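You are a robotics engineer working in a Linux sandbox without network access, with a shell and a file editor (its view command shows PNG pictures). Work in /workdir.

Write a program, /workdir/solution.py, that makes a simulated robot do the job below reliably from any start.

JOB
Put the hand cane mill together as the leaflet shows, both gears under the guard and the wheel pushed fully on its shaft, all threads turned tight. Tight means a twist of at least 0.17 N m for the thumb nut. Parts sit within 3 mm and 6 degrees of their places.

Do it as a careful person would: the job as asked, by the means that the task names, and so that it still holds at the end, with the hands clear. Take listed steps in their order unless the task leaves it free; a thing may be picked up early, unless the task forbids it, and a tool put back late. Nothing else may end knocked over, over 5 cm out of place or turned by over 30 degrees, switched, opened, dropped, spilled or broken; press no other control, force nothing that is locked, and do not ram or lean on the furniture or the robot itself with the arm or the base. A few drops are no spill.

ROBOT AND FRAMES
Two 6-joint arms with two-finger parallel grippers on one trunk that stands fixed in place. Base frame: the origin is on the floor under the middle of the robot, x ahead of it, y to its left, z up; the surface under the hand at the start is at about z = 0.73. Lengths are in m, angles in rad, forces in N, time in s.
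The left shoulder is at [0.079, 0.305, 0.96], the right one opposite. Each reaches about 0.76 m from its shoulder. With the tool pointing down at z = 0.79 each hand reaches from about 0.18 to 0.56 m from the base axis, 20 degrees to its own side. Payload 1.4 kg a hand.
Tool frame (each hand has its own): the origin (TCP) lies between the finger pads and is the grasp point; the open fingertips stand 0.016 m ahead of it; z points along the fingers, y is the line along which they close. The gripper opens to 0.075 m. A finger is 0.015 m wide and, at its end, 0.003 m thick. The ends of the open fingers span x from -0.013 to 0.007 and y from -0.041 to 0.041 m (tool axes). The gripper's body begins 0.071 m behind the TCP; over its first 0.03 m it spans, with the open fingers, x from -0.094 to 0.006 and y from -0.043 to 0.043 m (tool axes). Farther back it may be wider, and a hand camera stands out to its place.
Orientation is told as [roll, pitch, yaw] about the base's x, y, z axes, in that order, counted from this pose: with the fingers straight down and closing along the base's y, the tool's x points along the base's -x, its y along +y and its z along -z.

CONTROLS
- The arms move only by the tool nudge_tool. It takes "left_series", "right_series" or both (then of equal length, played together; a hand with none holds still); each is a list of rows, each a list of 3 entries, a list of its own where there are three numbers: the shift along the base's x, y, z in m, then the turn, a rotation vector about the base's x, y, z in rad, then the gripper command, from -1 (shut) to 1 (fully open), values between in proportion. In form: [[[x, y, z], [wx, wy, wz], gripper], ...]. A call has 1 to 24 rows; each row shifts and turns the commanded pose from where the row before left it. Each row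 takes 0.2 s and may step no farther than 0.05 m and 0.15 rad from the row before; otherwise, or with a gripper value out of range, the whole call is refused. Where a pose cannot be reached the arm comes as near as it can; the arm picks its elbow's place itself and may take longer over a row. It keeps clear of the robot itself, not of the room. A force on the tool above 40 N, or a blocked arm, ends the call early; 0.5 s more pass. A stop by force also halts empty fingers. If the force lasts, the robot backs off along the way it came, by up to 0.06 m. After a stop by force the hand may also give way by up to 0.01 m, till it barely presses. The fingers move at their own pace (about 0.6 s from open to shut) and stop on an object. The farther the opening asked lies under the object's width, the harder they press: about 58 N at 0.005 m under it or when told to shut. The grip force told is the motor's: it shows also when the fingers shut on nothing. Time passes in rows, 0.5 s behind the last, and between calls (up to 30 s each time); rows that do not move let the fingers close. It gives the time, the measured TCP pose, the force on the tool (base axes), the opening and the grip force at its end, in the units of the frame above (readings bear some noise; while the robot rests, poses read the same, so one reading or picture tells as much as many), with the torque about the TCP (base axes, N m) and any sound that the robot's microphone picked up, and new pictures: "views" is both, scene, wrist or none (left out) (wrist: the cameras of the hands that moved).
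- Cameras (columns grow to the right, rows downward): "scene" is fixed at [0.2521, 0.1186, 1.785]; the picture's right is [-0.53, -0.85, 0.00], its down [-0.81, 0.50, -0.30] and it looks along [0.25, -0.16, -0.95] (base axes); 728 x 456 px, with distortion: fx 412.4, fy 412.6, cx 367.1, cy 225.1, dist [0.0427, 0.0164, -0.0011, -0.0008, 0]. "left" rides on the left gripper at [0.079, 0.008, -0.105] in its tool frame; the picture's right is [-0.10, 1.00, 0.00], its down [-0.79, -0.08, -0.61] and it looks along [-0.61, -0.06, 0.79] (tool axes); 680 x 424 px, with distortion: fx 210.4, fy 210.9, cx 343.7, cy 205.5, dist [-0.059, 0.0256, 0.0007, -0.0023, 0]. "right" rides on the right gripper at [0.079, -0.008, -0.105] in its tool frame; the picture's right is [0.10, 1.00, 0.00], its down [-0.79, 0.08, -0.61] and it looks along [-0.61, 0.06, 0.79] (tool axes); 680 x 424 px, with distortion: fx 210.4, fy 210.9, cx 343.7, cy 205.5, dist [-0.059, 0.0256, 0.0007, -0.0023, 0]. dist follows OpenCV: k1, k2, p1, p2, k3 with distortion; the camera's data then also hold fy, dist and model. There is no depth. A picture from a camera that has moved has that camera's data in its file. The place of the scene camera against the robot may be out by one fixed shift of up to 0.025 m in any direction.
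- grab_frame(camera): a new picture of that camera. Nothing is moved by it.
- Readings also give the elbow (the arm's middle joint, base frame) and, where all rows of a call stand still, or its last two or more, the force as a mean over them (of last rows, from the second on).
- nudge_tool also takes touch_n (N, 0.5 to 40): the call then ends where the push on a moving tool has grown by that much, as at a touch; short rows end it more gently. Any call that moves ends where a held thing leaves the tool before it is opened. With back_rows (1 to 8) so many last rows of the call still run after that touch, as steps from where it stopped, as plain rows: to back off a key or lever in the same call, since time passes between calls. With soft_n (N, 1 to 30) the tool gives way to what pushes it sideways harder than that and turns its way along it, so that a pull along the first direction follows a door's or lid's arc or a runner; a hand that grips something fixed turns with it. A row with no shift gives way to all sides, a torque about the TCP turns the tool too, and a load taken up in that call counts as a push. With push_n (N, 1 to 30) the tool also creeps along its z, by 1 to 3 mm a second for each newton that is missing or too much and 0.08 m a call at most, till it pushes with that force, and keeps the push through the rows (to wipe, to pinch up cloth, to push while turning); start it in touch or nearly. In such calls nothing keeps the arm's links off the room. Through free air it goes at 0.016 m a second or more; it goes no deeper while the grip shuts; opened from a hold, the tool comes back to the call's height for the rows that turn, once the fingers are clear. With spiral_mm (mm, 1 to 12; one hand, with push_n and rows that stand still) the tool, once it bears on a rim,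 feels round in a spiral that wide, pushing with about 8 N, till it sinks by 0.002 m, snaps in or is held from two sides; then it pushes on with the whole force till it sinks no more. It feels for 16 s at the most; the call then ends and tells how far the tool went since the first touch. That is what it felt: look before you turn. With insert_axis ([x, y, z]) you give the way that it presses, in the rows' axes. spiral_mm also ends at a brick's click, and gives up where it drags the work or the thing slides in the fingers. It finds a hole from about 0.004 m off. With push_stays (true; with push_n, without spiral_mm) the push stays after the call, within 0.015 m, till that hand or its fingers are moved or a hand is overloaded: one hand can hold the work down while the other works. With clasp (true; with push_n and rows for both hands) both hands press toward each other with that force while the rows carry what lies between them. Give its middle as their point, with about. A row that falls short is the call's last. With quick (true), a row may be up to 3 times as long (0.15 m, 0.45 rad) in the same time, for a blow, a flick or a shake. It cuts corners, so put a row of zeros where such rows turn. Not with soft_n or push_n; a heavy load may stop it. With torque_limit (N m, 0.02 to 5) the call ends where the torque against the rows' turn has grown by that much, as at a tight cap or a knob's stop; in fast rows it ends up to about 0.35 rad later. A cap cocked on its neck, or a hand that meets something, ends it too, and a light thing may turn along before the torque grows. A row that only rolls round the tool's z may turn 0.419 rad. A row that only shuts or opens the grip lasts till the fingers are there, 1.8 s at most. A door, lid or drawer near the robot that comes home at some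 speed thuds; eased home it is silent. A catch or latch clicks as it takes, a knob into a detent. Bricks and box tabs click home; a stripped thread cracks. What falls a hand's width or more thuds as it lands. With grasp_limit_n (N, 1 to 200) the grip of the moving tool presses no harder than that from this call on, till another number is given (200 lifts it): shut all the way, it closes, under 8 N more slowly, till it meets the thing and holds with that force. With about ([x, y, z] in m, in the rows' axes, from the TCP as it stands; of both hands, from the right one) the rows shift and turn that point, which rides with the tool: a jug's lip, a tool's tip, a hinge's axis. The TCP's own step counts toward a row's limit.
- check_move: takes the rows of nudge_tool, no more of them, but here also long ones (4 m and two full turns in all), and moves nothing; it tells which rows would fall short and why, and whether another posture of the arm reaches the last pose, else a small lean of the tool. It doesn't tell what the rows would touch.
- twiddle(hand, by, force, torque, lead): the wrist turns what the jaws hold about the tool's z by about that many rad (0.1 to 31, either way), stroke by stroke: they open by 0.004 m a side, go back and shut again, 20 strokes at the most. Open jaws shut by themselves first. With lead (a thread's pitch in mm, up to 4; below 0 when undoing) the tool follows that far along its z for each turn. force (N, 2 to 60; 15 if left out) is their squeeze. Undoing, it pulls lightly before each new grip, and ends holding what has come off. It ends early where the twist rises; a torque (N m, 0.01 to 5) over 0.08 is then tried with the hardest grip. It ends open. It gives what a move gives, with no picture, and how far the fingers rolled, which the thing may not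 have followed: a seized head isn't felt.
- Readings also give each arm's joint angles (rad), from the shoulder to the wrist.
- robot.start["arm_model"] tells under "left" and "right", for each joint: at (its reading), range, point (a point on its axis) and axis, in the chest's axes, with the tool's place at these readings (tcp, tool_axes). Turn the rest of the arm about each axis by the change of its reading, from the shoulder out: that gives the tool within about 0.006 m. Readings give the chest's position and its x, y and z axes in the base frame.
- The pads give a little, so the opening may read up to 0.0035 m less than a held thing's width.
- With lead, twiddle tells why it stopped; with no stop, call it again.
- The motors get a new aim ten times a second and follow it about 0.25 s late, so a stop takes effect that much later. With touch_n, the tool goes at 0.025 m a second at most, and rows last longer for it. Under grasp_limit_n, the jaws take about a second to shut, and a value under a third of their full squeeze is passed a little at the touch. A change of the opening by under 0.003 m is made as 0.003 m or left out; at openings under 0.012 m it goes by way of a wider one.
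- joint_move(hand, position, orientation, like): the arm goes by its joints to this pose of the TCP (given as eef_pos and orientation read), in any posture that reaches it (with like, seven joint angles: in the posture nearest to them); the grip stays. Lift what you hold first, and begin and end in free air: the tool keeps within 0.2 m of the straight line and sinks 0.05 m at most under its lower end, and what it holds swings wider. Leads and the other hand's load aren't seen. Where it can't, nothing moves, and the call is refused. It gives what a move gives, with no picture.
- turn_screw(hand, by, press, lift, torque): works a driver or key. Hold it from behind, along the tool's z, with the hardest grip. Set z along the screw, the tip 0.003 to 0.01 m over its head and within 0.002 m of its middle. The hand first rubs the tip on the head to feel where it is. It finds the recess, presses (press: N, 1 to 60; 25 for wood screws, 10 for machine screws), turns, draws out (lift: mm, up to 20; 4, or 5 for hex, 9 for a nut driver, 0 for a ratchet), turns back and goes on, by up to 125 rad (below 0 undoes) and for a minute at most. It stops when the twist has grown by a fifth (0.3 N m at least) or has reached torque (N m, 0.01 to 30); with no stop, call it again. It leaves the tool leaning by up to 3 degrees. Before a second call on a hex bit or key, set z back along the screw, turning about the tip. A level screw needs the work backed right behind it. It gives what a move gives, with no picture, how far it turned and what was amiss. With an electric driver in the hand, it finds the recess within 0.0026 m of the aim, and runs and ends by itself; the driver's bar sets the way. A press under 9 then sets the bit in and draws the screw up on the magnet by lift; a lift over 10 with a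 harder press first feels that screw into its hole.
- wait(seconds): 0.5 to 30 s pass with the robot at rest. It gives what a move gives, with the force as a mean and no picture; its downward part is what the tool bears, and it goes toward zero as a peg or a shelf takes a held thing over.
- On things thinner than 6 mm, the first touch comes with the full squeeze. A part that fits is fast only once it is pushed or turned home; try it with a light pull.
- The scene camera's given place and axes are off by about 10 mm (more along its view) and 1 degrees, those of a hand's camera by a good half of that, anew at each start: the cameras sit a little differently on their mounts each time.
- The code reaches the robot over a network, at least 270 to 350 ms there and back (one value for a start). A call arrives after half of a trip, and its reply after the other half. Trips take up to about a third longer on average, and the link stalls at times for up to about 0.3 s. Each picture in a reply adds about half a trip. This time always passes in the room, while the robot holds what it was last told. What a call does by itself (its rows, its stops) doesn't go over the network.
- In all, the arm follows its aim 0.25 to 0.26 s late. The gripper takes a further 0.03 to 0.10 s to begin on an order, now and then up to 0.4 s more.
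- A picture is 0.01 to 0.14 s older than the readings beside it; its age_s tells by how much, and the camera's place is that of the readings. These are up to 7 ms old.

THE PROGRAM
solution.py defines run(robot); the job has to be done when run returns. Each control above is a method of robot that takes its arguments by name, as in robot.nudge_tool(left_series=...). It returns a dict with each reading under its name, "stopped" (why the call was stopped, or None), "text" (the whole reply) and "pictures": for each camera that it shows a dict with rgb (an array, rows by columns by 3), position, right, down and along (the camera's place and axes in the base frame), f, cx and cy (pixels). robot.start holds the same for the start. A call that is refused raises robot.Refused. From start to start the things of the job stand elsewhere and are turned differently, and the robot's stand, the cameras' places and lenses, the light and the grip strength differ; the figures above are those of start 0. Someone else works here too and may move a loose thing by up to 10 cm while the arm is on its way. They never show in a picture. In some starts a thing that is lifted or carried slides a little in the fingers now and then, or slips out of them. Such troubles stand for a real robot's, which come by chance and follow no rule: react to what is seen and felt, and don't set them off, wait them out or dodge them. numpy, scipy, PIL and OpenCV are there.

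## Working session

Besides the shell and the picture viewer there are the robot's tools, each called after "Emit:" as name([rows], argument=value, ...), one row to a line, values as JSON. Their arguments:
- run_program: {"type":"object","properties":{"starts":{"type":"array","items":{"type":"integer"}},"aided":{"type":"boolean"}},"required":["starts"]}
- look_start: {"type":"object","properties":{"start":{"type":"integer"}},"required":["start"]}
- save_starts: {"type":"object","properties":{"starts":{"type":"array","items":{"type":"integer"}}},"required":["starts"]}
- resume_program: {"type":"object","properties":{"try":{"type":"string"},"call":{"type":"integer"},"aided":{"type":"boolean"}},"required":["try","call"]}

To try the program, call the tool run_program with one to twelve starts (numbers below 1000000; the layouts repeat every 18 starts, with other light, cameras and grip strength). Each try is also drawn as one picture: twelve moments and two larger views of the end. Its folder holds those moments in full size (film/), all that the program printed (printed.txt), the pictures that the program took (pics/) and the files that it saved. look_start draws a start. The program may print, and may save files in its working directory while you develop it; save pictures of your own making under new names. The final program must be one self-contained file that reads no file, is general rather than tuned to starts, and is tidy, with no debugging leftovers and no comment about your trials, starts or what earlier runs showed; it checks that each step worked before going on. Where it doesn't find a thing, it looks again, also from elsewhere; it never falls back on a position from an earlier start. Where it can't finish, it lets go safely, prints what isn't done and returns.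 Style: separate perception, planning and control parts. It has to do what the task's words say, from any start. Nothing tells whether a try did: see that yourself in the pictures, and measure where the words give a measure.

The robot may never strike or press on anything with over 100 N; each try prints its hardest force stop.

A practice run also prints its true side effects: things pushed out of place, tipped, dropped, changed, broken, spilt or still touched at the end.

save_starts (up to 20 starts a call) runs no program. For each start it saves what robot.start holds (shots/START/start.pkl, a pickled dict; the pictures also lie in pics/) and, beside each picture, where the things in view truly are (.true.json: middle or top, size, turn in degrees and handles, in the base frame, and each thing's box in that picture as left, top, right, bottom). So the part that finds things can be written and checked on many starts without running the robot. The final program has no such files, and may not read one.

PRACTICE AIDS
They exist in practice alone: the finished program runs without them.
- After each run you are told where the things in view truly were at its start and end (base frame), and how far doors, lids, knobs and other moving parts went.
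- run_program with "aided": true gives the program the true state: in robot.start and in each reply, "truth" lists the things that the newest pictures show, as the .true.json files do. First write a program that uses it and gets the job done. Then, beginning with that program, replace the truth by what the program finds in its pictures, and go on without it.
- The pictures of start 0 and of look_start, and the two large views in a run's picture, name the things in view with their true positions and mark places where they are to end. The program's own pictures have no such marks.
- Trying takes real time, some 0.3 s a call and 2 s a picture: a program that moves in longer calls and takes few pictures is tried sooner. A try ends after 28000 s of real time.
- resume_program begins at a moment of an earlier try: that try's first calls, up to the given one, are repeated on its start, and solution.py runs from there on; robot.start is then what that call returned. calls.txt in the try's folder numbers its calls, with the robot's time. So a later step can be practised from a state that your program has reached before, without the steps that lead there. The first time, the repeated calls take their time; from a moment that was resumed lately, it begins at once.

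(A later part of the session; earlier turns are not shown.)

```bash
cd /workdir; ls -la . src dev tmp; wc -l src/*.py
```

```text
.:
total 64
drwxr-xr-x 10 agent agent 4096 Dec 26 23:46 .
drwxr-xr-x 22 root  root  4096 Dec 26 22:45 ..
-rw-r--r--  1 agent agent  370 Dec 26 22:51 crop.py
-rw-r--r--  1 agent agent  640 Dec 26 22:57 crops.py
drwxr-xr-x  2 agent agent 4096 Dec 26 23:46 dev
-rw-r--r--  1 agent agent  697 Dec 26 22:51 mont.py
drwxr-xr-x  2 agent agent 4096 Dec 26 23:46 old
drwxr-xr-x  2 agent agent 4096 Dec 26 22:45 pics
drwxr-xr-x 10 agent agent 4096 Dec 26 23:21 runs
drwxr-xr-x 20 agent agent 4096 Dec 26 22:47 shots
-rw-r--r--  1 agent agent 5350 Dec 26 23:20 solution.py
drwxr-xr-x  2 agent agent 4096 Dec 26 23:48 src
drwxr-xr-x  3 agent agent 4096 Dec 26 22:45 start0
drwxr-xr-x  2 agent agent 4096 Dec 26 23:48 tmp

dev:
total 68
drwxr-xr-x  2 agent agent 4096 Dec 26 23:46 .
drwxr-xr-x 10 agent agent 4096 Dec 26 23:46 ..
-rw-r--r--  1 agent agent 4696 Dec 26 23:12 ba.py
-rw-r--r--  1 agent agent 2953 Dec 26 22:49 base.py
-rw-r--r--  1 agent agent 1130 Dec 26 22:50 ex1.py
-rw-r--r--  1 agent agent 3676 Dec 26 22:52 ex2.py
-rw-r--r--  1 agent agent 3464 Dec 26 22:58 ex3.py
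-rw-r--r--  1 agent agent 2397 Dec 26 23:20 ex4.py
-rw-r--r--  1 agent agent  599 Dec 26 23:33 hand.json
-rw-r--r--  1 agent agent 5006 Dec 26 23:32 handfit.py
-rw-r--r--  1 agent agent 3884 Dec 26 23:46 lib.py
-rw-r--r--  1 agent agent 1918 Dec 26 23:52 load.py
-rw-r--r--  1 agent agent 5917 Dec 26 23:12 models.py
-rw-r--r--  1 agent agent 1881 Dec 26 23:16 params.json

src:
total 72
drwxr-xr-x  2 agent agent  4096 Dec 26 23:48 .
drwxr-xr-x 10 agent agent  4096 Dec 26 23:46 ..
-rw-r--r--  1 agent agent 11830 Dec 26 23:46 a_geom.py
-rw-r--r--  1 agent agent 12677 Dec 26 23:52 b_models.py
-rw-r--r--  1 agent agent  9294 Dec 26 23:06 c_vision.py
-rw-r--r--  1 agent agent  4135 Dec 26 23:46 d_chain.py
-rw-r--r--  1 agent agent 14021 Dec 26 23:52 g_planner.py

tmp:
total 597160
drwxr-xr-x  2 agent agent      4096 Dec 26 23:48 .
drwxr-xr-x 10 agent agent      4096 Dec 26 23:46 ..
-rw-r--r--  1 agent agent  79941752 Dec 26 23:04 005_start12.pkl
-rw-r--r--  1 agent agent  79941515 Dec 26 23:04 005_start7.pkl
-rw-r--r--  1 agent agent   2969924 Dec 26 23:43 a.png
-rw-r--r--  1 agent agent      2437 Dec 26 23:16 armfit.py
-rw-r--r--  1 agent agent   2720530 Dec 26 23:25 b.png
-rw-r--r--  1 agent agent   3241358 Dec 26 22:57 c.png
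-rw-r--r--  1 agent agent      1244 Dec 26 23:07 cams.py
-rw-r--r--  1 agent agent   2440951 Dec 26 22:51 d.png
-rw-r--r--  1 agent agent   2398695 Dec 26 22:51 e.png
-rw-r--r--  1 agent agent  93493609 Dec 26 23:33 hand.pkl
-rw-r--r--  1 agent agent  93493607 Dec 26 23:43 hand2.pkl
-rw-r--r--  1 agent agent   3620502 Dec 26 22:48 m0.png
-rw-r--r--  1 agent agent   3559470 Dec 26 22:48 m1.png
-rw-r--r--  1 agent agent   3451539 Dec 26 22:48 m2.png
-rw-r--r--  1 agent agent 240154024 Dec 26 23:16 sets.pkl
-rw-r--r--  1 agent agent      1441 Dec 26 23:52 site.py
-rw-r--r--  1 agent agent       993 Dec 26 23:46 t.py
-rw-r--r--  1 agent agent       498 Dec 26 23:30 z.py
  283 src/a_geom.py
  209 src/b_models.py
  170 src/c_vision.py
   73 src/d_chain.py
  285 src/g_planner.py
 1020 total
```

```bash
cd /workdir; cat src/a_geom.py
```

```text
"""Puts the hand cane mill together with two soft arms, guided by models fitted to the cameras' pictures."""
import itertools
from collections import namedtuple
from functools import cached_property

import cv2
import numpy as np
from scipy.ndimage import map_coordinates
from scipy.spatial import ConvexHull

# ======================================================================================
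# Geometry
# ======================================================================================
MM = 1e-3
DEG = np.pi / 180
X, Y, Z = np.eye(3)
SAME = np.eye(4)
TOOL_DOWN = np.diag([-1.0, 1.0, -1.0])
TABLE = 0.73
FAR_ENOUGH = 0.024


def norm(v):
    return np.linalg.norm(v, axis=-1)


def unit(v):
    return v / (norm(v)[..., None] + 1e-12)


def ramp(value, low, high):
    return np.clip((value - low) / (high - low), 0, 1)


def wrap(angle, period=2 * np.pi):
    return (angle + period / 2) % period - period / 2


def skew(v):
    return np.array([[0, -v[2], v[1]], [v[2], 0, -v[0]], [-v[1], v[0], 0]])


def rot(vector):
    return cv2.Rodrigues(np.array(vector, float))[0]


def turns(axis, angles):
    """Rotation matrices about one unit axis, for an angle or an array of them."""
    K, angles = skew(axis), np.asarray(angles, float)[..., None, None]
    return np.eye(3) + np.sin(angles) * K + (1 - np.cos(angles)) * (K @ K)


def rotvec(R):
    """Rotation vector of a matrix, exact also for very small turns."""
    s = 0.5 * np.array([R[2, 1] - R[1, 2], R[0, 2] - R[2, 0], R[1, 0] - R[0, 1]])
    sine, cosine = norm(s), 0.5 * (np.trace(R) - 1)
    if cosine < -0.9:
        return cv2.Rodrigues(np.ascontiguousarray(R))[0].ravel()
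    return s * (np.arctan2(sine, cosine) / sine if sine > 1e-9 else 1.0)


def aligning(a, b):
    """The smallest rotation that takes direction a to direction b."""
    a, b = unit(np.asarray(a, float)), unit(np.asarray(b, float))
    axis = np.cross(a, b)
    if norm(axis) < 1e-6:
        axis = np.cross(a, X if abs(a[0]) < 0.9 else Y)
    return rot(unit(axis) * np.arccos(np.clip(a @ b, -1, 1)))


def orthonormal(R):
    u, _, vt = np.linalg.svd(R)
    return u @ vt


def pose(p=(0, 0, 0), R=np.eye(3)):
    p, R = np.asarray(p, float), np.asarray(R, float)
    T = np.zeros(np.broadcast_shapes(p.shape[:-1], R.shape[:-2]) + (4, 4))
    T[..., :3, :3], T[..., :3, 3], T[..., 3, 3] = R, p, 1
    return T


def flat_pose(x, y, z, yaw=0.0):
    return pose((x, y, z), turns(Z, yaw))


def mm_pose(x, y, z, R=np.eye(3)):
    return pose(np.array([x, y, z]) * MM, R)


def inv(T):
    R = np.swapaxes(T[..., :3, :3], -1, -2)
    return pose(-(R @ T[..., :3, 3:])[..., 0], R)


def apply(T, points):
    """Points moved by a pose; by each of them if T is an array of poses."""
    shift = T[:3, 3] if T.ndim == 2 else T[..., None, :3, 3]
    return np.asarray(points) @ np.swapaxes(T[..., :3, :3], -1, -2) + shift


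def shifted(T, shift):
    return pose(T[..., :3, 3] + shift, T[..., :3, :3])


def stepped(T, step):
    """The pose shifted by step[:3] and turned by step[3:], both in its own axes."""
    return T @ pose(step[:3], rot(step[3:]))


def step_between(A, B):
    D = inv(A) @ B
    return np.r_[D[:3, 3], rotvec(D[:3, :3])]


def blend(A, B, share):
    return stepped(A, share * step_between(A, B))


def carried(T):
    """Maps a step of a parent to the step of a child that sits at T in it."""
    R = T[:3, :3].T
    return np.block([[R, -R @ skew(T[:3, 3])], [np.zeros((3, 3)), R]])


def heading(T):
    return np.arctan2(T[1, 0], T[0, 0])


def scatter(shift, turn, R=np.eye(3)):
    """Covariance of a step, from deviations in mm and degrees along axes that R takes the step's axes to."""
    sigma = np.r_[np.ones(3) * shift * MM, np.ones(3) * turn * DEG]
    B = np.kron(np.eye(2), R)
    return B.T @ np.diag(sigma ** 2) @ B


def thinned(points, spacing):
    return points[np.sort(np.unique(np.round(points / spacing).astype(int), axis=0, return_index=True)[1])]


# Convex solids are given by their corners, in millimetres.
def box(x0, x1, y0, y1, z0, z1):
    return np.array(list(itertools.product((x0, x1), (y0, y1), (z0, z1))), float)


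def block(x0, x1, y0, y1, z0, z1, bevel, drop):
    """A box whose top edges are chamfered."""
    top = box(x0 + bevel, x1 - bevel, y0 + bevel, y1 - bevel, z1, z1)[::2]
    return np.vstack([box(x0, x1, y0, y1, z0, z1 - drop), top])


def lathe(profile, axis=2, at=(0, 0, 0), sides=24, phase=0.0, arc=None):
    """A convex body of revolution from (radius, height) pairs."""
    angles = phase + np.arange(sides) * 2 * np.pi / sides if arc is None else np.linspace(*arc, sides // 2 + 1)
    rings = [np.c_[r * np.cos(angles), r * np.sin(angles), np.full(len(angles), h)] for r, h in profile]
    return np.roll(np.vstack(rings), axis - 2, axis=1) + at


def basin(x, y, radius, wall, floor, height):
    """The floor and the wall pieces of a dish with round corners."""
    ring = [np.array([[i * (x - radius) + r * np.cos(a), j * (y - radius) + r * np.sin(a), z]
                      for r in (radius, radius - wall) for z in (0, height)])
            for k, (i, j) in enumerate(((1, 1), (-1, 1), (-1, -1), (1, -1)))
            for a in np.linspace(k, k + 1, 5) * np.pi / 2]
    inner = np.array([piece[2] for piece in ring])
    return [np.vstack([inner, inner + Z * floor])] + [np.vstack([ring[i - 1], ring[i]]) for i in range(len(ring))]


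def turned(points, angle, axis=Z):
    return points @ turns(axis, angle).T


def painted(paint, solids):
    return [(solid, paint) for solid in solids]


class Shape:
    """A union of painted convex solids less some cut-outs."""

    def __init__(self, solids, cuts=(), step=1.5):
        self.corners = [np.asarray(v, float) * MM for v, _ in solids]
        self.paints = np.array([paint for _, paint in solids])
        self.hulls = [ConvexHull(v) for v in self.corners + [np.asarray(v, float) * MM for v in cuts]]
        self.faces = [np.unique(h.equations.round(7), axis=0) for h in self.hulls]
        planes = np.tile([0.0, 0.0, 0.0, -1.0], (len(self.faces), max(map(len, self.faces)), 1))
        for padded, face in zip(planes, self.faces):
            padded[:len(face)] = face
        self.planes, self.cut_planes = planes[:len(solids)], planes[len(solids):]
        self.centres = np.array([(v.min(0) + v.max(0)) / 2 for v in self.corners])
        self.radii = np.array([norm(v - c).max() for v, c in zip(self.corners, self.centres)])
        self.vertices = np.vstack(self.corners)
        self.low, self.high = self.vertices.min(0), self.vertices.max(0)
        self.middle = (self.low + self.high) / 2
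        self.radius = norm(self.vertices - self.middle).max()
        self.step = step * MM
        self.skins = {}

    @cached_property
    def edges(self):
        """Points along the creases and along the seams of round faces, which can become silhouettes."""
        rows = []
        for index, hull in enumerate(self.hulls):
            for f, (triangle, neighbours) in enumerate(zip(hull.simplices, hull.neighbors)):
                for k, g in enumerate(neighbours):
                    na, nb = hull.equations[f, :3], hull.equations[g, :3]
                    if g > f and na @ nb < 0.9995:
                        a, b = hull.points[triangle[k - 1]], hull.points[triangle[k - 2]]
                        count = int(round(norm(a - b) / self.step + 0.3))
                        rows += [(*(a + (b - a) * (i + 0.5) / count), *(b - a), *na, *nb, index) for i in range(count)]
        rows = np.array(rows)
        points, along, na, nb, solid = rows[:, :3], unit(rows[:, 3:6]), rows[:, 6:9], rows[:, 9:12], rows[:, 12]
        smooth, whole = (na * nb).sum(1) > 0.9, solid < len(self.corners)
        filled = np.mean([self.contains(points + 0.15 * MM * (na * np.cos(a) + np.cross(along, na) * np.sin(a)))
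                          for a in (np.arange(24) + 0.5) * np.pi / 12], axis=0)
        crease = (abs(filled - 0.5) > 0.05) & (filled > 0.02) & (filled < 0.98)
        keep = np.where(smooth, (filled < 0.52) & (filled > 0.3) & whole, crease)
        paints = self.paints[np.where(whole, solid, 0).astype(int)]
        return Edges(points[keep], along[keep], np.stack([na, nb], axis=1)[keep], smooth[keep], paints[keep])

    def skin(self, spacing):
        """Points all over the solids' surfaces, about spacing millimetres apart."""
        if spacing not in self.skins:
            points = [self.vertices]
            for hull in self.hulls[:len(self.corners)]:
                for corners in hull.points[hull.simplices]:
                    count = int(1.5 * norm(corners - np.roll(corners, 1, 0)).max() / (spacing * MM)) + 1
                    i, j = np.triu_indices(count + 1)
                    points.append(np.c_[i, j - i, count - j] / count @ corners)
            self.skins[spacing] = thinned(np.vstack(points), spacing * MM)
        return self.skins[spacing]

    def contains(self, points):
        inside = np.zeros(len(points), bool)
        for planes, centre, radius in zip(self.planes, self.centres, self.radii):
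            near = np.flatnonzero(((points - centre) ** 2).sum(1) <= radius ** 2)
            inside[near] |= (points[near] @ planes[:, :3].T + planes[:, 3]).max(1) < 0
        for planes in self.cut_planes:
            inside &= (points @ planes[:, :3].T + planes[:, 3]).max(1) > 0
        return inside

    @cached_property
    def field(self):
        """Origin, cell size and values of a grid of distances from the solids."""
        cell = max(1.5 * MM, self.radius / 70)
        origin = self.low - FAR_ENOUGH
        values = np.full(np.ceil((self.high + FAR_ENOUGH - origin) / cell).astype(int) + 1, FAR_ENOUGH, np.float32)
        for corners, faces in zip(self.corners, self.faces):
            low, high = corners.min(0), corners.max(0)
            part = tuple(slice(int((a - FAR_ENOUGH - o) / cell), int((b + FAR_ENOUGH - o) / cell) + 1)
                         for a, b, o in zip(low, high, origin))
            x, y, z = axes = [(o + i * cell).astype(np.float32) for o, i in zip(origin, np.ogrid[part])]
            outside = np.sqrt(sum((v - np.clip(v, a, b)) ** 2 for v, a, b in zip(axes, low, high)))
            depth = np.where(outside > 0, outside, -1).astype(np.float32)
            for a, b, c, d in faces.astype(np.float32):
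                np.maximum(depth, a * x + b * y + (c * z + d), out=depth)
            np.minimum(values[part], depth, out=values[part])
        return origin, cell, values

    def distance(self, points):
        """Each point's distance from the solids, negative inside and FAR_ENOUGH at most."""
        origin, cell, values = self.field
        return map_coordinates(values, ((points - origin) / cell).T, order=1, cval=FAR_ENOUGH)

    def cast(self, origin, rays, shrink=0.0):
        """Distance along each unit ray to the first solid (inf for none), and that solid's paint."""
        reach, paint = np.full(len(rays), np.inf), np.zeros(len(rays), int)
        to = self.middle - origin
        near = np.flatnonzero(to @ to - np.maximum(rays @ to, 0) ** 2 < self.radius ** 2)
        if len(near):
            to = self.centres - origin
            i, j = np.nonzero((to ** 2).sum(1) - np.maximum(rays[near] @ to.T, 0) ** 2 < self.radii ** 2)
            i = near[i]
            height = (self.planes[..., :3] @ origin + self.planes[..., 3] + shrink)[j]
            rate = (self.planes[j, :, :3] @ rays[i, :, None])[..., 0] + 1e-12
            t = -height / rate
            enter = np.where(rate < 0, t, 0).max(1)
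            hit = np.flatnonzero((enter > 0) & (enter < np.where(rate > 0, t, np.inf).min(1)))
            hit = hit[np.argsort(-enter[hit])]
            reach[i[hit]], paint[i[hit]] = enter[hit], self.paints[j[hit]]
        return reach, paint


Edges = namedtuple('Edges', 'points along normals smooth paints')
```

```bash
cd /workdir; cat src/b_models.py
```

```text
# ======================================================================================
# Models of the kit, of the robot and of the job (millimetres)
# ======================================================================================
NONE, BLUE, BRASS, RED, YELLOW, BLACK, STEEL, WOOD, WHITE = range(9)
TRAY_FLOOR = 6 * MM
HALF_TURNS = {name: turns(axis, np.pi) for name, axis in zip('xyz', (X, Y, Z))}


def frame_shape():
    """The rollers lie along x, the wheel goes at +x, the guard at -x and the chute at -y."""
    base = np.vstack([box(-100 + i, 100 - i, -85 + i, 85 - i, 4.7 + j, 15.9 - j)
                      for i, j in ((0, 2), (0.15, 1.23), (0.59, 0.59), (1.23, 0.15), (2, 0))])
    side = [block(45.2, 61.1, 15.5, 33.1, 15.9, 137.2, 1.4, 4.4), block(45.2, 61.1, -33.1, -15.5, 15.9, 137.2, 1.4, 4.4),
            box(45.2, 61.1, -15.5, 15.5, 15.9, 42.1), box(-30.3, 30.3, 53.2, 56.2, 15.9, 20)]
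    side += [np.array([[x, k * y, z] for x in (49.1, 57.2) for y, z in ((33.1, 15.9), (60, 15.9), (33.1, 85.2))])
             for k in (1, -1)]
    rest = [box(-12.1, 12.1, -83.2, -59, 15.9, 34), block(-83.7, -64, -27.4, 27.4, 15.9, 29.4, 1.9, 6),
            box(-94.4, -90.9, -31, 31, 15.9, 26)]
    studs = [lathe([(3, 137.2), (3, 159)], at=(k * 53.1, k * 24, 0), sides=16) for k in (1, -1)]
    return Shape(painted(BLUE, [base] + side + [turned(v, np.pi) for v in side] + rest) + painted(STEEL, studs),
                 [box(-5.3, 5.3, -76.4, -65.8, 15.9, 34)])


def bearing_shape(height, grooves):
    h = height / 2
    solids = [box(-8.44, 8.44, -14.85, 14.85, -h, h), box(8.44, 11.28, -19.87, 19.87, -h, h),
              box(-11.28, -8.44, -19.87, 19.87, -h, h)]
    groove = lathe([(7.57, -11.28), (7.57, 11.28)], axis=0, at=(0, 0, h), arc=(np.pi, 2 * np.pi))
    return Shape(painted(BRASS, solids), [groove, turned(groove, np.pi, X)][:grooves])


def roller_shape(long):
    steel = [lathe([(22.7, -40), (22.7, 40)], axis=0, sides=32), lathe([(6.95, -68.5), (6.95, -40)], axis=0),
             lathe([(6.95, 40), (6.95, 68)], axis=0)]
    if long:
        steel.append(lathe([(7, 68), (7, 92), (5, 95)], axis=0, sides=6))
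    return Shape(painted(STEEL, steel) + [(lathe([(24.5, -77.7), (24.5, -68.5)], axis=0, sides=32), BLACK)])


def plate_shape():
    return Shape(painted(BLUE, [box(-63.1, 63.1, -33, 33, 0, 7.8), box(-23.3, 23.3, -5.45, 5.45, 7.8, 22.2)]),
                 [lathe([(3.7, 0), (3.7, 7.8)], at=(k * 53.1, k * 24, 0), sides=16) for k in (1, -1)])


def nut_shape():
    return Shape(painted(RED, [lathe([(7.9, 0), (7.9, 11)]), lathe([(12.35, 11), (12.35, 26.3)])]),
                 [lathe([(3.1, 0), (3.1, 26.3)], sides=16)])


def guard_shape():
    walls = [box(-11, -8, -31, 31, 0, 129), box(-8, 11, -31, -28, 0, 129), box(-8, 11, 28, 31, 0, 129),
             box(-8, 11, -28, 28, 126, 129)]
    return Shape(painted(YELLOW, walls) + [(lathe([(5.8, 129), (5.8, 143.6)], at=(-2.4, 0, 0)), BLACK)])


def chute_shape():
    return Shape(painted(STEEL, [box(-5, 5, -5, 5, 0, 60.5), box(-17.6, 17.6, -22, 40, 60.5, 62.7),
                                 box(-17.6, -15.6, -22, 40, 62.7, 78), box(15.6, 17.6, -22, 40, 62.7, 78)]))


def wheel_shape():
    a = np.arange(16) * np.pi / 8
    section = np.c_[56.2 + 5.85 * np.cos(a), 0 * a, 5.85 + 5.85 * np.sin(a)]
    rim = [turned(np.vstack([section, turned(section, 10 * DEG)]), i * 10 * DEG) for i in range(36)]
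    spokes = [turned(lathe([(4, 10.5), (4, 56.2)], axis=0, at=(0, 0, 5.85), sides=16), i * 60 * DEG) for i in range(6)]
    handle = lathe([(7.7, 10.3), (9, 51.7), (6, 58.1)], at=(52.1, 0, 0))
    return Shape(painted(RED, rim + spokes + [lathe([(12.5, 0), (12.5, 24)])]) + [(handle, WOOD)],
                 [lathe([(7.1, 0), (7.1, 24)], sides=6)])


def tray_shape(roller_x, stands):
    wood, cuts = [], []
    for x in (roller_x - 53.1, roller_x + 53.1):
        wood += [box(x - 4.8, x + 4.8, -49, -21, 6, 29), box(x - 4.8, x + 4.8, -49, -43, 29, 37.7),
                 box(x - 4.8, x + 4.8, -27, -21, 29, 37.7)]
    if stands:
        wood += [box(85.5, 110.5, -52.7, -27.7, 6, 21.7), box(66.8, 82.5, 68.6, 123.4, 6, 17.8),
                 box(54, 56.7, 64.2, 127.8, 6, 15.8)]
        cuts = [box(92.5, 103.5, -45.7, -34.7, 6, 21.7)]
    return Shape(painted(WHITE, basin(150, 165.1, 11.2, 4, 6, 13.1)) + painted(WOOD, wood), cuts, step=2.5)


Grip = namedtuple('Grip', 'centre axis width cost')


def grips(xs, ys, zs, axis, width, cost=0.0):
    """Places where the fingers can close along axis, on a grid of centres."""
    return [Grip(np.array(c, float) * MM, axis, width * MM, cost) for c in itertools.product(xs, ys, zs)]


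def round_grips(centres, spin, width, cost=0.0):
    """Places where the fingers can close on a round body from any side."""
    across = X if spin[0] == 0 else Y
    return [Grip(np.array(c, float) * MM, turns(spin, a) @ across, width * MM, cost)
            for c in centres for a in np.arange(0, 180, 15) * DEG]


class Kind:
    """What is known of one kind of thing: its shape, mass, grips, symmetries and the sides it can lie on."""

    def __init__(self, name, shape, mass=0.0, grips=(), twins=(), spin=None, beds=(), odd_beds=()):
        self.name, self.shape, self.mass, self.grips, self.spin = name, shape, mass, grips, spin
        self.twins = pose(R=np.array([np.eye(3)] + [HALF_TURNS[axis] for axis in twins]))
        if spin is not None:
            self.twins = pose(R=turns(spin, np.arange(24) * 15 * DEG))
        self.beds = [self._lying_on(down) for down in beds]
        self.every_bed = self.beds + [self._lying_on(down) for down in odd_beds]
        self.paint = shape.paints[0]

    def _lying_on(self, down):
        """The pose on the plane z = 0, with the middle over the origin, on the face that looks most nearly down."""
        faces = ConvexHull(self.shape.vertices).equations
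        face = faces[np.argmax(faces[:, :3] @ np.asarray(down, float))]
        R = aligning(face[:3], -Z)
        return pose(np.r_[-(R @ self.shape.middle)[:2], -face[3]], R)


def bearing_kind(name, height, grooves, twins, beds):
    levels = np.linspace(5 - height / 2, height / 2 - 5, 3 if height < 30 else 5)
    places = (grips([0], [0], levels, X, 22.6) + grips([0], [-9, 9], levels, X, 22.6, 0.3)
              + grips([0], [0], levels, Y, 39.7, 1.5) + grips([0], [-11, 11], [0], Z, height, 1.0))
    return Kind(name, bearing_shape(height, grooves), height * 0.005, places, twins, beds=beds)


def roller_kind(name, long):
    places = round_grips([(0, 0, 0), (-7, 0, 0)], X, 45) + round_grips([(7, 0, 0), (-14, 0, 0)], X, 45, 0.5)
    return Kind(name, roller_shape(long), 0.5, places, spin=X, odd_beds=[(0.02, 0, -1)])


FRAME = Kind('frame', frame_shape(), 2.0, odd_beds=[-Z], grips=(
    grips([-53.1, 53.1], [-24.3, 24.3], [112], X, 16) + grips([-53.1, 53.1], [-24.3, 24.3], [112], Y, 17.6)))
HALF = bearing_kind('half bearing', 23.6, 1, 'z', [-Z, Z, X, Y])
DOUBLE = bearing_kind('double bearing', 45.7, 2, 'xyz', [-Z, X, Y])
SHORT = roller_kind('short roller', False)
LONG = roller_kind('long roller', True)
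PAN = Kind('juice pan', Shape(painted(STEEL, basin(42.7, 49.8, 7.4, 1.3, 1.5, 19.6))), 0.1, twins='z', beds=[-Z, Z],
           grips=grips([-42, 42], [-32, -16, 0, 16, 32], [12, 15], X, 1.3) + grips([0], [-49.1, 49.1], [12, 15], Y, 1.3))
PLATE = Kind('top plate', plate_shape(), 0.2, twins='z', beds=[-Z], odd_beds=[(0, 0.46, 0.89)], grips=(
    grips([-8, 0, 8], [0], [17, 19.5], Y, 10.9) + grips([-20, 0, 20], [0], [6], Y, 66, 1.0)))
NUT = Kind('thumb nut', nut_shape(), 0.01, spin=Z, beds=[-Z, Z], odd_beds=[(1, 0, -0.4)], grips=(
    round_grips([(0, 0, 18)], Z, 24.7) + grips([0], [0], [13], Z, 26.3, 1.0)))
GUARD = Kind('gear guard', guard_shape(), 0.1, beds=[-Z, -X, X, Y, -Y], grips=(
    round_grips([(-2.4, 0, 137.5), (-2.4, 0, 140)], Z, 11.6) + grips([0], [0], [70, 100, 120], Y, 62, 0.3)
    + grips([0], [-26, 26], [70, 100, 122], X, 22, 0.6)))
CHUTE = Kind('feed chute', chute_shape(), 0.05, beds=[(0, 1, -0.58), (0, -1, -0.28), (1, 0, -0.21), (-1, 0, -0.21)],
             odd_beds=[Z, X, -X], grips=(
    grips([0], [-12, 0, 12, 26], [69], X, 35.2) + grips([0], [0], [32, 44], X, 10, 0.7)
    + grips([0], [0], [32, 44], Y, 10, 0.7) + grips([-14, 14], [-12, 9, 30], [69.2], Z, 17.5, 0.7)
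    + grips([-12, 12], [9], [66], Y, 62, 1.2)))
WHEEL = Kind('hand wheel', wheel_shape(), 0.25, beds=[-Z], odd_beds=[(-0.4, 0, 0.9)], grips=(
    round_grips([(0, 0, 18), (0, 0, 20.5)], Z, 25) + round_grips([(52.1, 0, 45)], Z, 17.6, 2.5)))
LEFT_TRAY = Kind('left tray', tray_shape(-40.2, True), odd_beds=[-Z])
RIGHT_TRAY = Kind('right tray', tray_shape(-15, False), odd_beds=[-Z])

# The trays' compartments: where the parts are looked for first.
KIT = {LEFT_TRAY: [(HALF, mm_pose(100, -113.5, 17.9)), (DOUBLE, mm_pose(35, -113.5, 28.9)),
                   (HALF, mm_pose(-30, -113.5, 17.9, HALF_TURNS['x'])), (NUT, mm_pose(-95, -113.5, 6)),
                   (SHORT, mm_pose(-40.2, -35, 36.3)), (PAN, mm_pose(-65, 80, 6)), (GUARD, mm_pose(71, 96, 6)),
                   (CHUTE, mm_pose(98, -40.2, 6))],
       RIGHT_TRAY: [(HALF, mm_pose(-100, -113.5, 17.9)), (DOUBLE, mm_pose(-35, -113.5, 28.9)),
                    (HALF, mm_pose(30, -113.5, 17.9, HALF_TURNS['x'])), (NUT, mm_pose(94.5, -113.5, 6)),
                    (LONG, mm_pose(-15, -35, 36.3, turns(X, 22 * DEG))),
                    (PLATE, mm_pose(84, 80, 6, turns(Z, 90 * DEG))), (WHEEL, mm_pose(-58, 85, 6, turns(Z, 150 * DEG)))]}

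# The hand, in the tool's frame. A finger is given by its sections: z, front x, back x, inner y, outer y.
FINGER_SECTIONS = [(8.6, 9.2, -1.9, -1.2, 1.3), (-16.1, 8.6, -24.8, -0.6, 6.0), (-39.1, 8.9, -43.5, 0, 16.0),
                   (-52.4, 8.6, -66.4, 0, 21.3), (-58.1, 9.1, -88.5, 0, 22.5), (-64.8, 9.1, -88.5, 0, 22.5)]
PAD = np.array([0, 0, 6]) * MM
FULL_OPENING = 0.075


def finger_shape(side, sections):
    rings = [box(back, front, side * inner, side * outer, z, z)[::2] for z, front, back, inner, outer in sections]
    return Shape(painted(BLACK, [np.vstack(pair) for pair in zip(rings, rings[1:])]))


FINGERS = [finger_shape(side, FINGER_SECTIONS) for side in (1, -1)]
FINGER_HULLS = [finger_shape(side, [(13, 7, -3, 0, 3), (8.6, 9.2, -8, 0, 3.3)]
                             + [(z, f, b, 0, o) for z, f, b, _, o in FINGER_SECTIONS[1:]]) for side in (1, -1)]
PALM = Shape(painted(BLACK, [box(-93, 6, -43, 43, -90, -71), box(-90, 9, -30, 30, -71, -59),
                             box(-92, -72, -20, 20, -112, -90), lathe([(29, -90), (29, -195)], at=(-44, 0, 0), sides=16)]))
CAMERA_STALK = Shape(painted(BLACK, [box(-16, 80, -12, 12, -138, -120), box(66, 106, -26, 26, -138, -96)]))
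ARM_LINKS = [Shape(painted(WHITE, [lathe([(50, -45), (50, 310)], sides=8)])),
             Shape(painted(WHITE, [lathe([(62, -45), (62, 60), (42, 250)], sides=8)])),
             Shape(painted(BLACK, [lathe([(37, -42), (37, 42)], axis=1, sides=8), box(-90, -20, -33, 33, 0, 108)]))]
ROBOT_BEAM = Shape(painted(BLACK, [box(0, 160, -560, 560, 790, 895)]))

# The leaflet: each part's seat in the frame. A part comes in by way of lead, meets the seat's mouth depth before it is
# home, and is let go at one of the offsets in release (the first is best), as the fingers do not fit everywhere.
Seat = namedtuple('Seat', 'kind pose lead depth release', defaults=[[(0, 0, 0)]])
UP_SIDE_DOWN = HALF_TURNS['x']
SLIDES = [(0, 0, 0), (0, 0, 6), (0, 0, 12), (0, 0, 18)]
LEAFLET = [Seat(PAN, mm_pose(0, 0, 15.9), [(0, 105, 24), (0, 92, 9), (0, 45, 8)], 0, [(0, 22, 5), (0, 34, 5)]),
           Seat(HALF, mm_pose(53.1, 0, 53.9), [(0, 0, 112)], 95.1, SLIDES),
           Seat(HALF, mm_pose(-53.1, 0, 53.9), [(0, 0, 112)], 95.1, SLIDES),
           Seat(SHORT, mm_pose(0, 0, 65.5), [(0, 0, 105)], 22),
           Seat(DOUBLE, mm_pose(53.1, 0, 88.8), [(0, 0, 88)], 71.2, SLIDES[:2]),
           Seat(DOUBLE, mm_pose(-53.1, 0, 88.8), [(0, 0, 88)], 71.2, SLIDES[:2]),
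           Seat(LONG, mm_pose(0, 0, 111.5), [(0, 0, 60)], 22),
           Seat(HALF, mm_pose(53.1, 0, 123.7, UP_SIDE_DOWN), [(0, 0, 42)], 25.3, [(0, 0, 12), (0, 0, 15)]),
           Seat(HALF, mm_pose(-53.1, 0, 123.7, UP_SIDE_DOWN), [(0, 0, 42)], 25.3, [(0, 0, 12), (0, 0, 15)]),
           Seat(PLATE, mm_pose(0, 0, 137.2), [(0, 0, 38)], 21.8),
           Seat(NUT, mm_pose(53.1, 24, 145), [(0, 0, 30)], 14),
           Seat(NUT, mm_pose(-53.1, -24, 145), [(0, 0, 30)], 14),
           Seat(CHUTE, mm_pose(0, -71.1, 15.9), [(0, -22, 32), (0, 0, 24)], 18.1),
           Seat(GUARD, mm_pose(-77.8, 0, 15.9), [(-34, 0, 22), (0, 0, 19)], 13.5),
           Seat(WHEEL, mm_pose(68, 0, 111.5, turns(Y, 90 * DEG)), [(42, 0, 0)], 27)]
```

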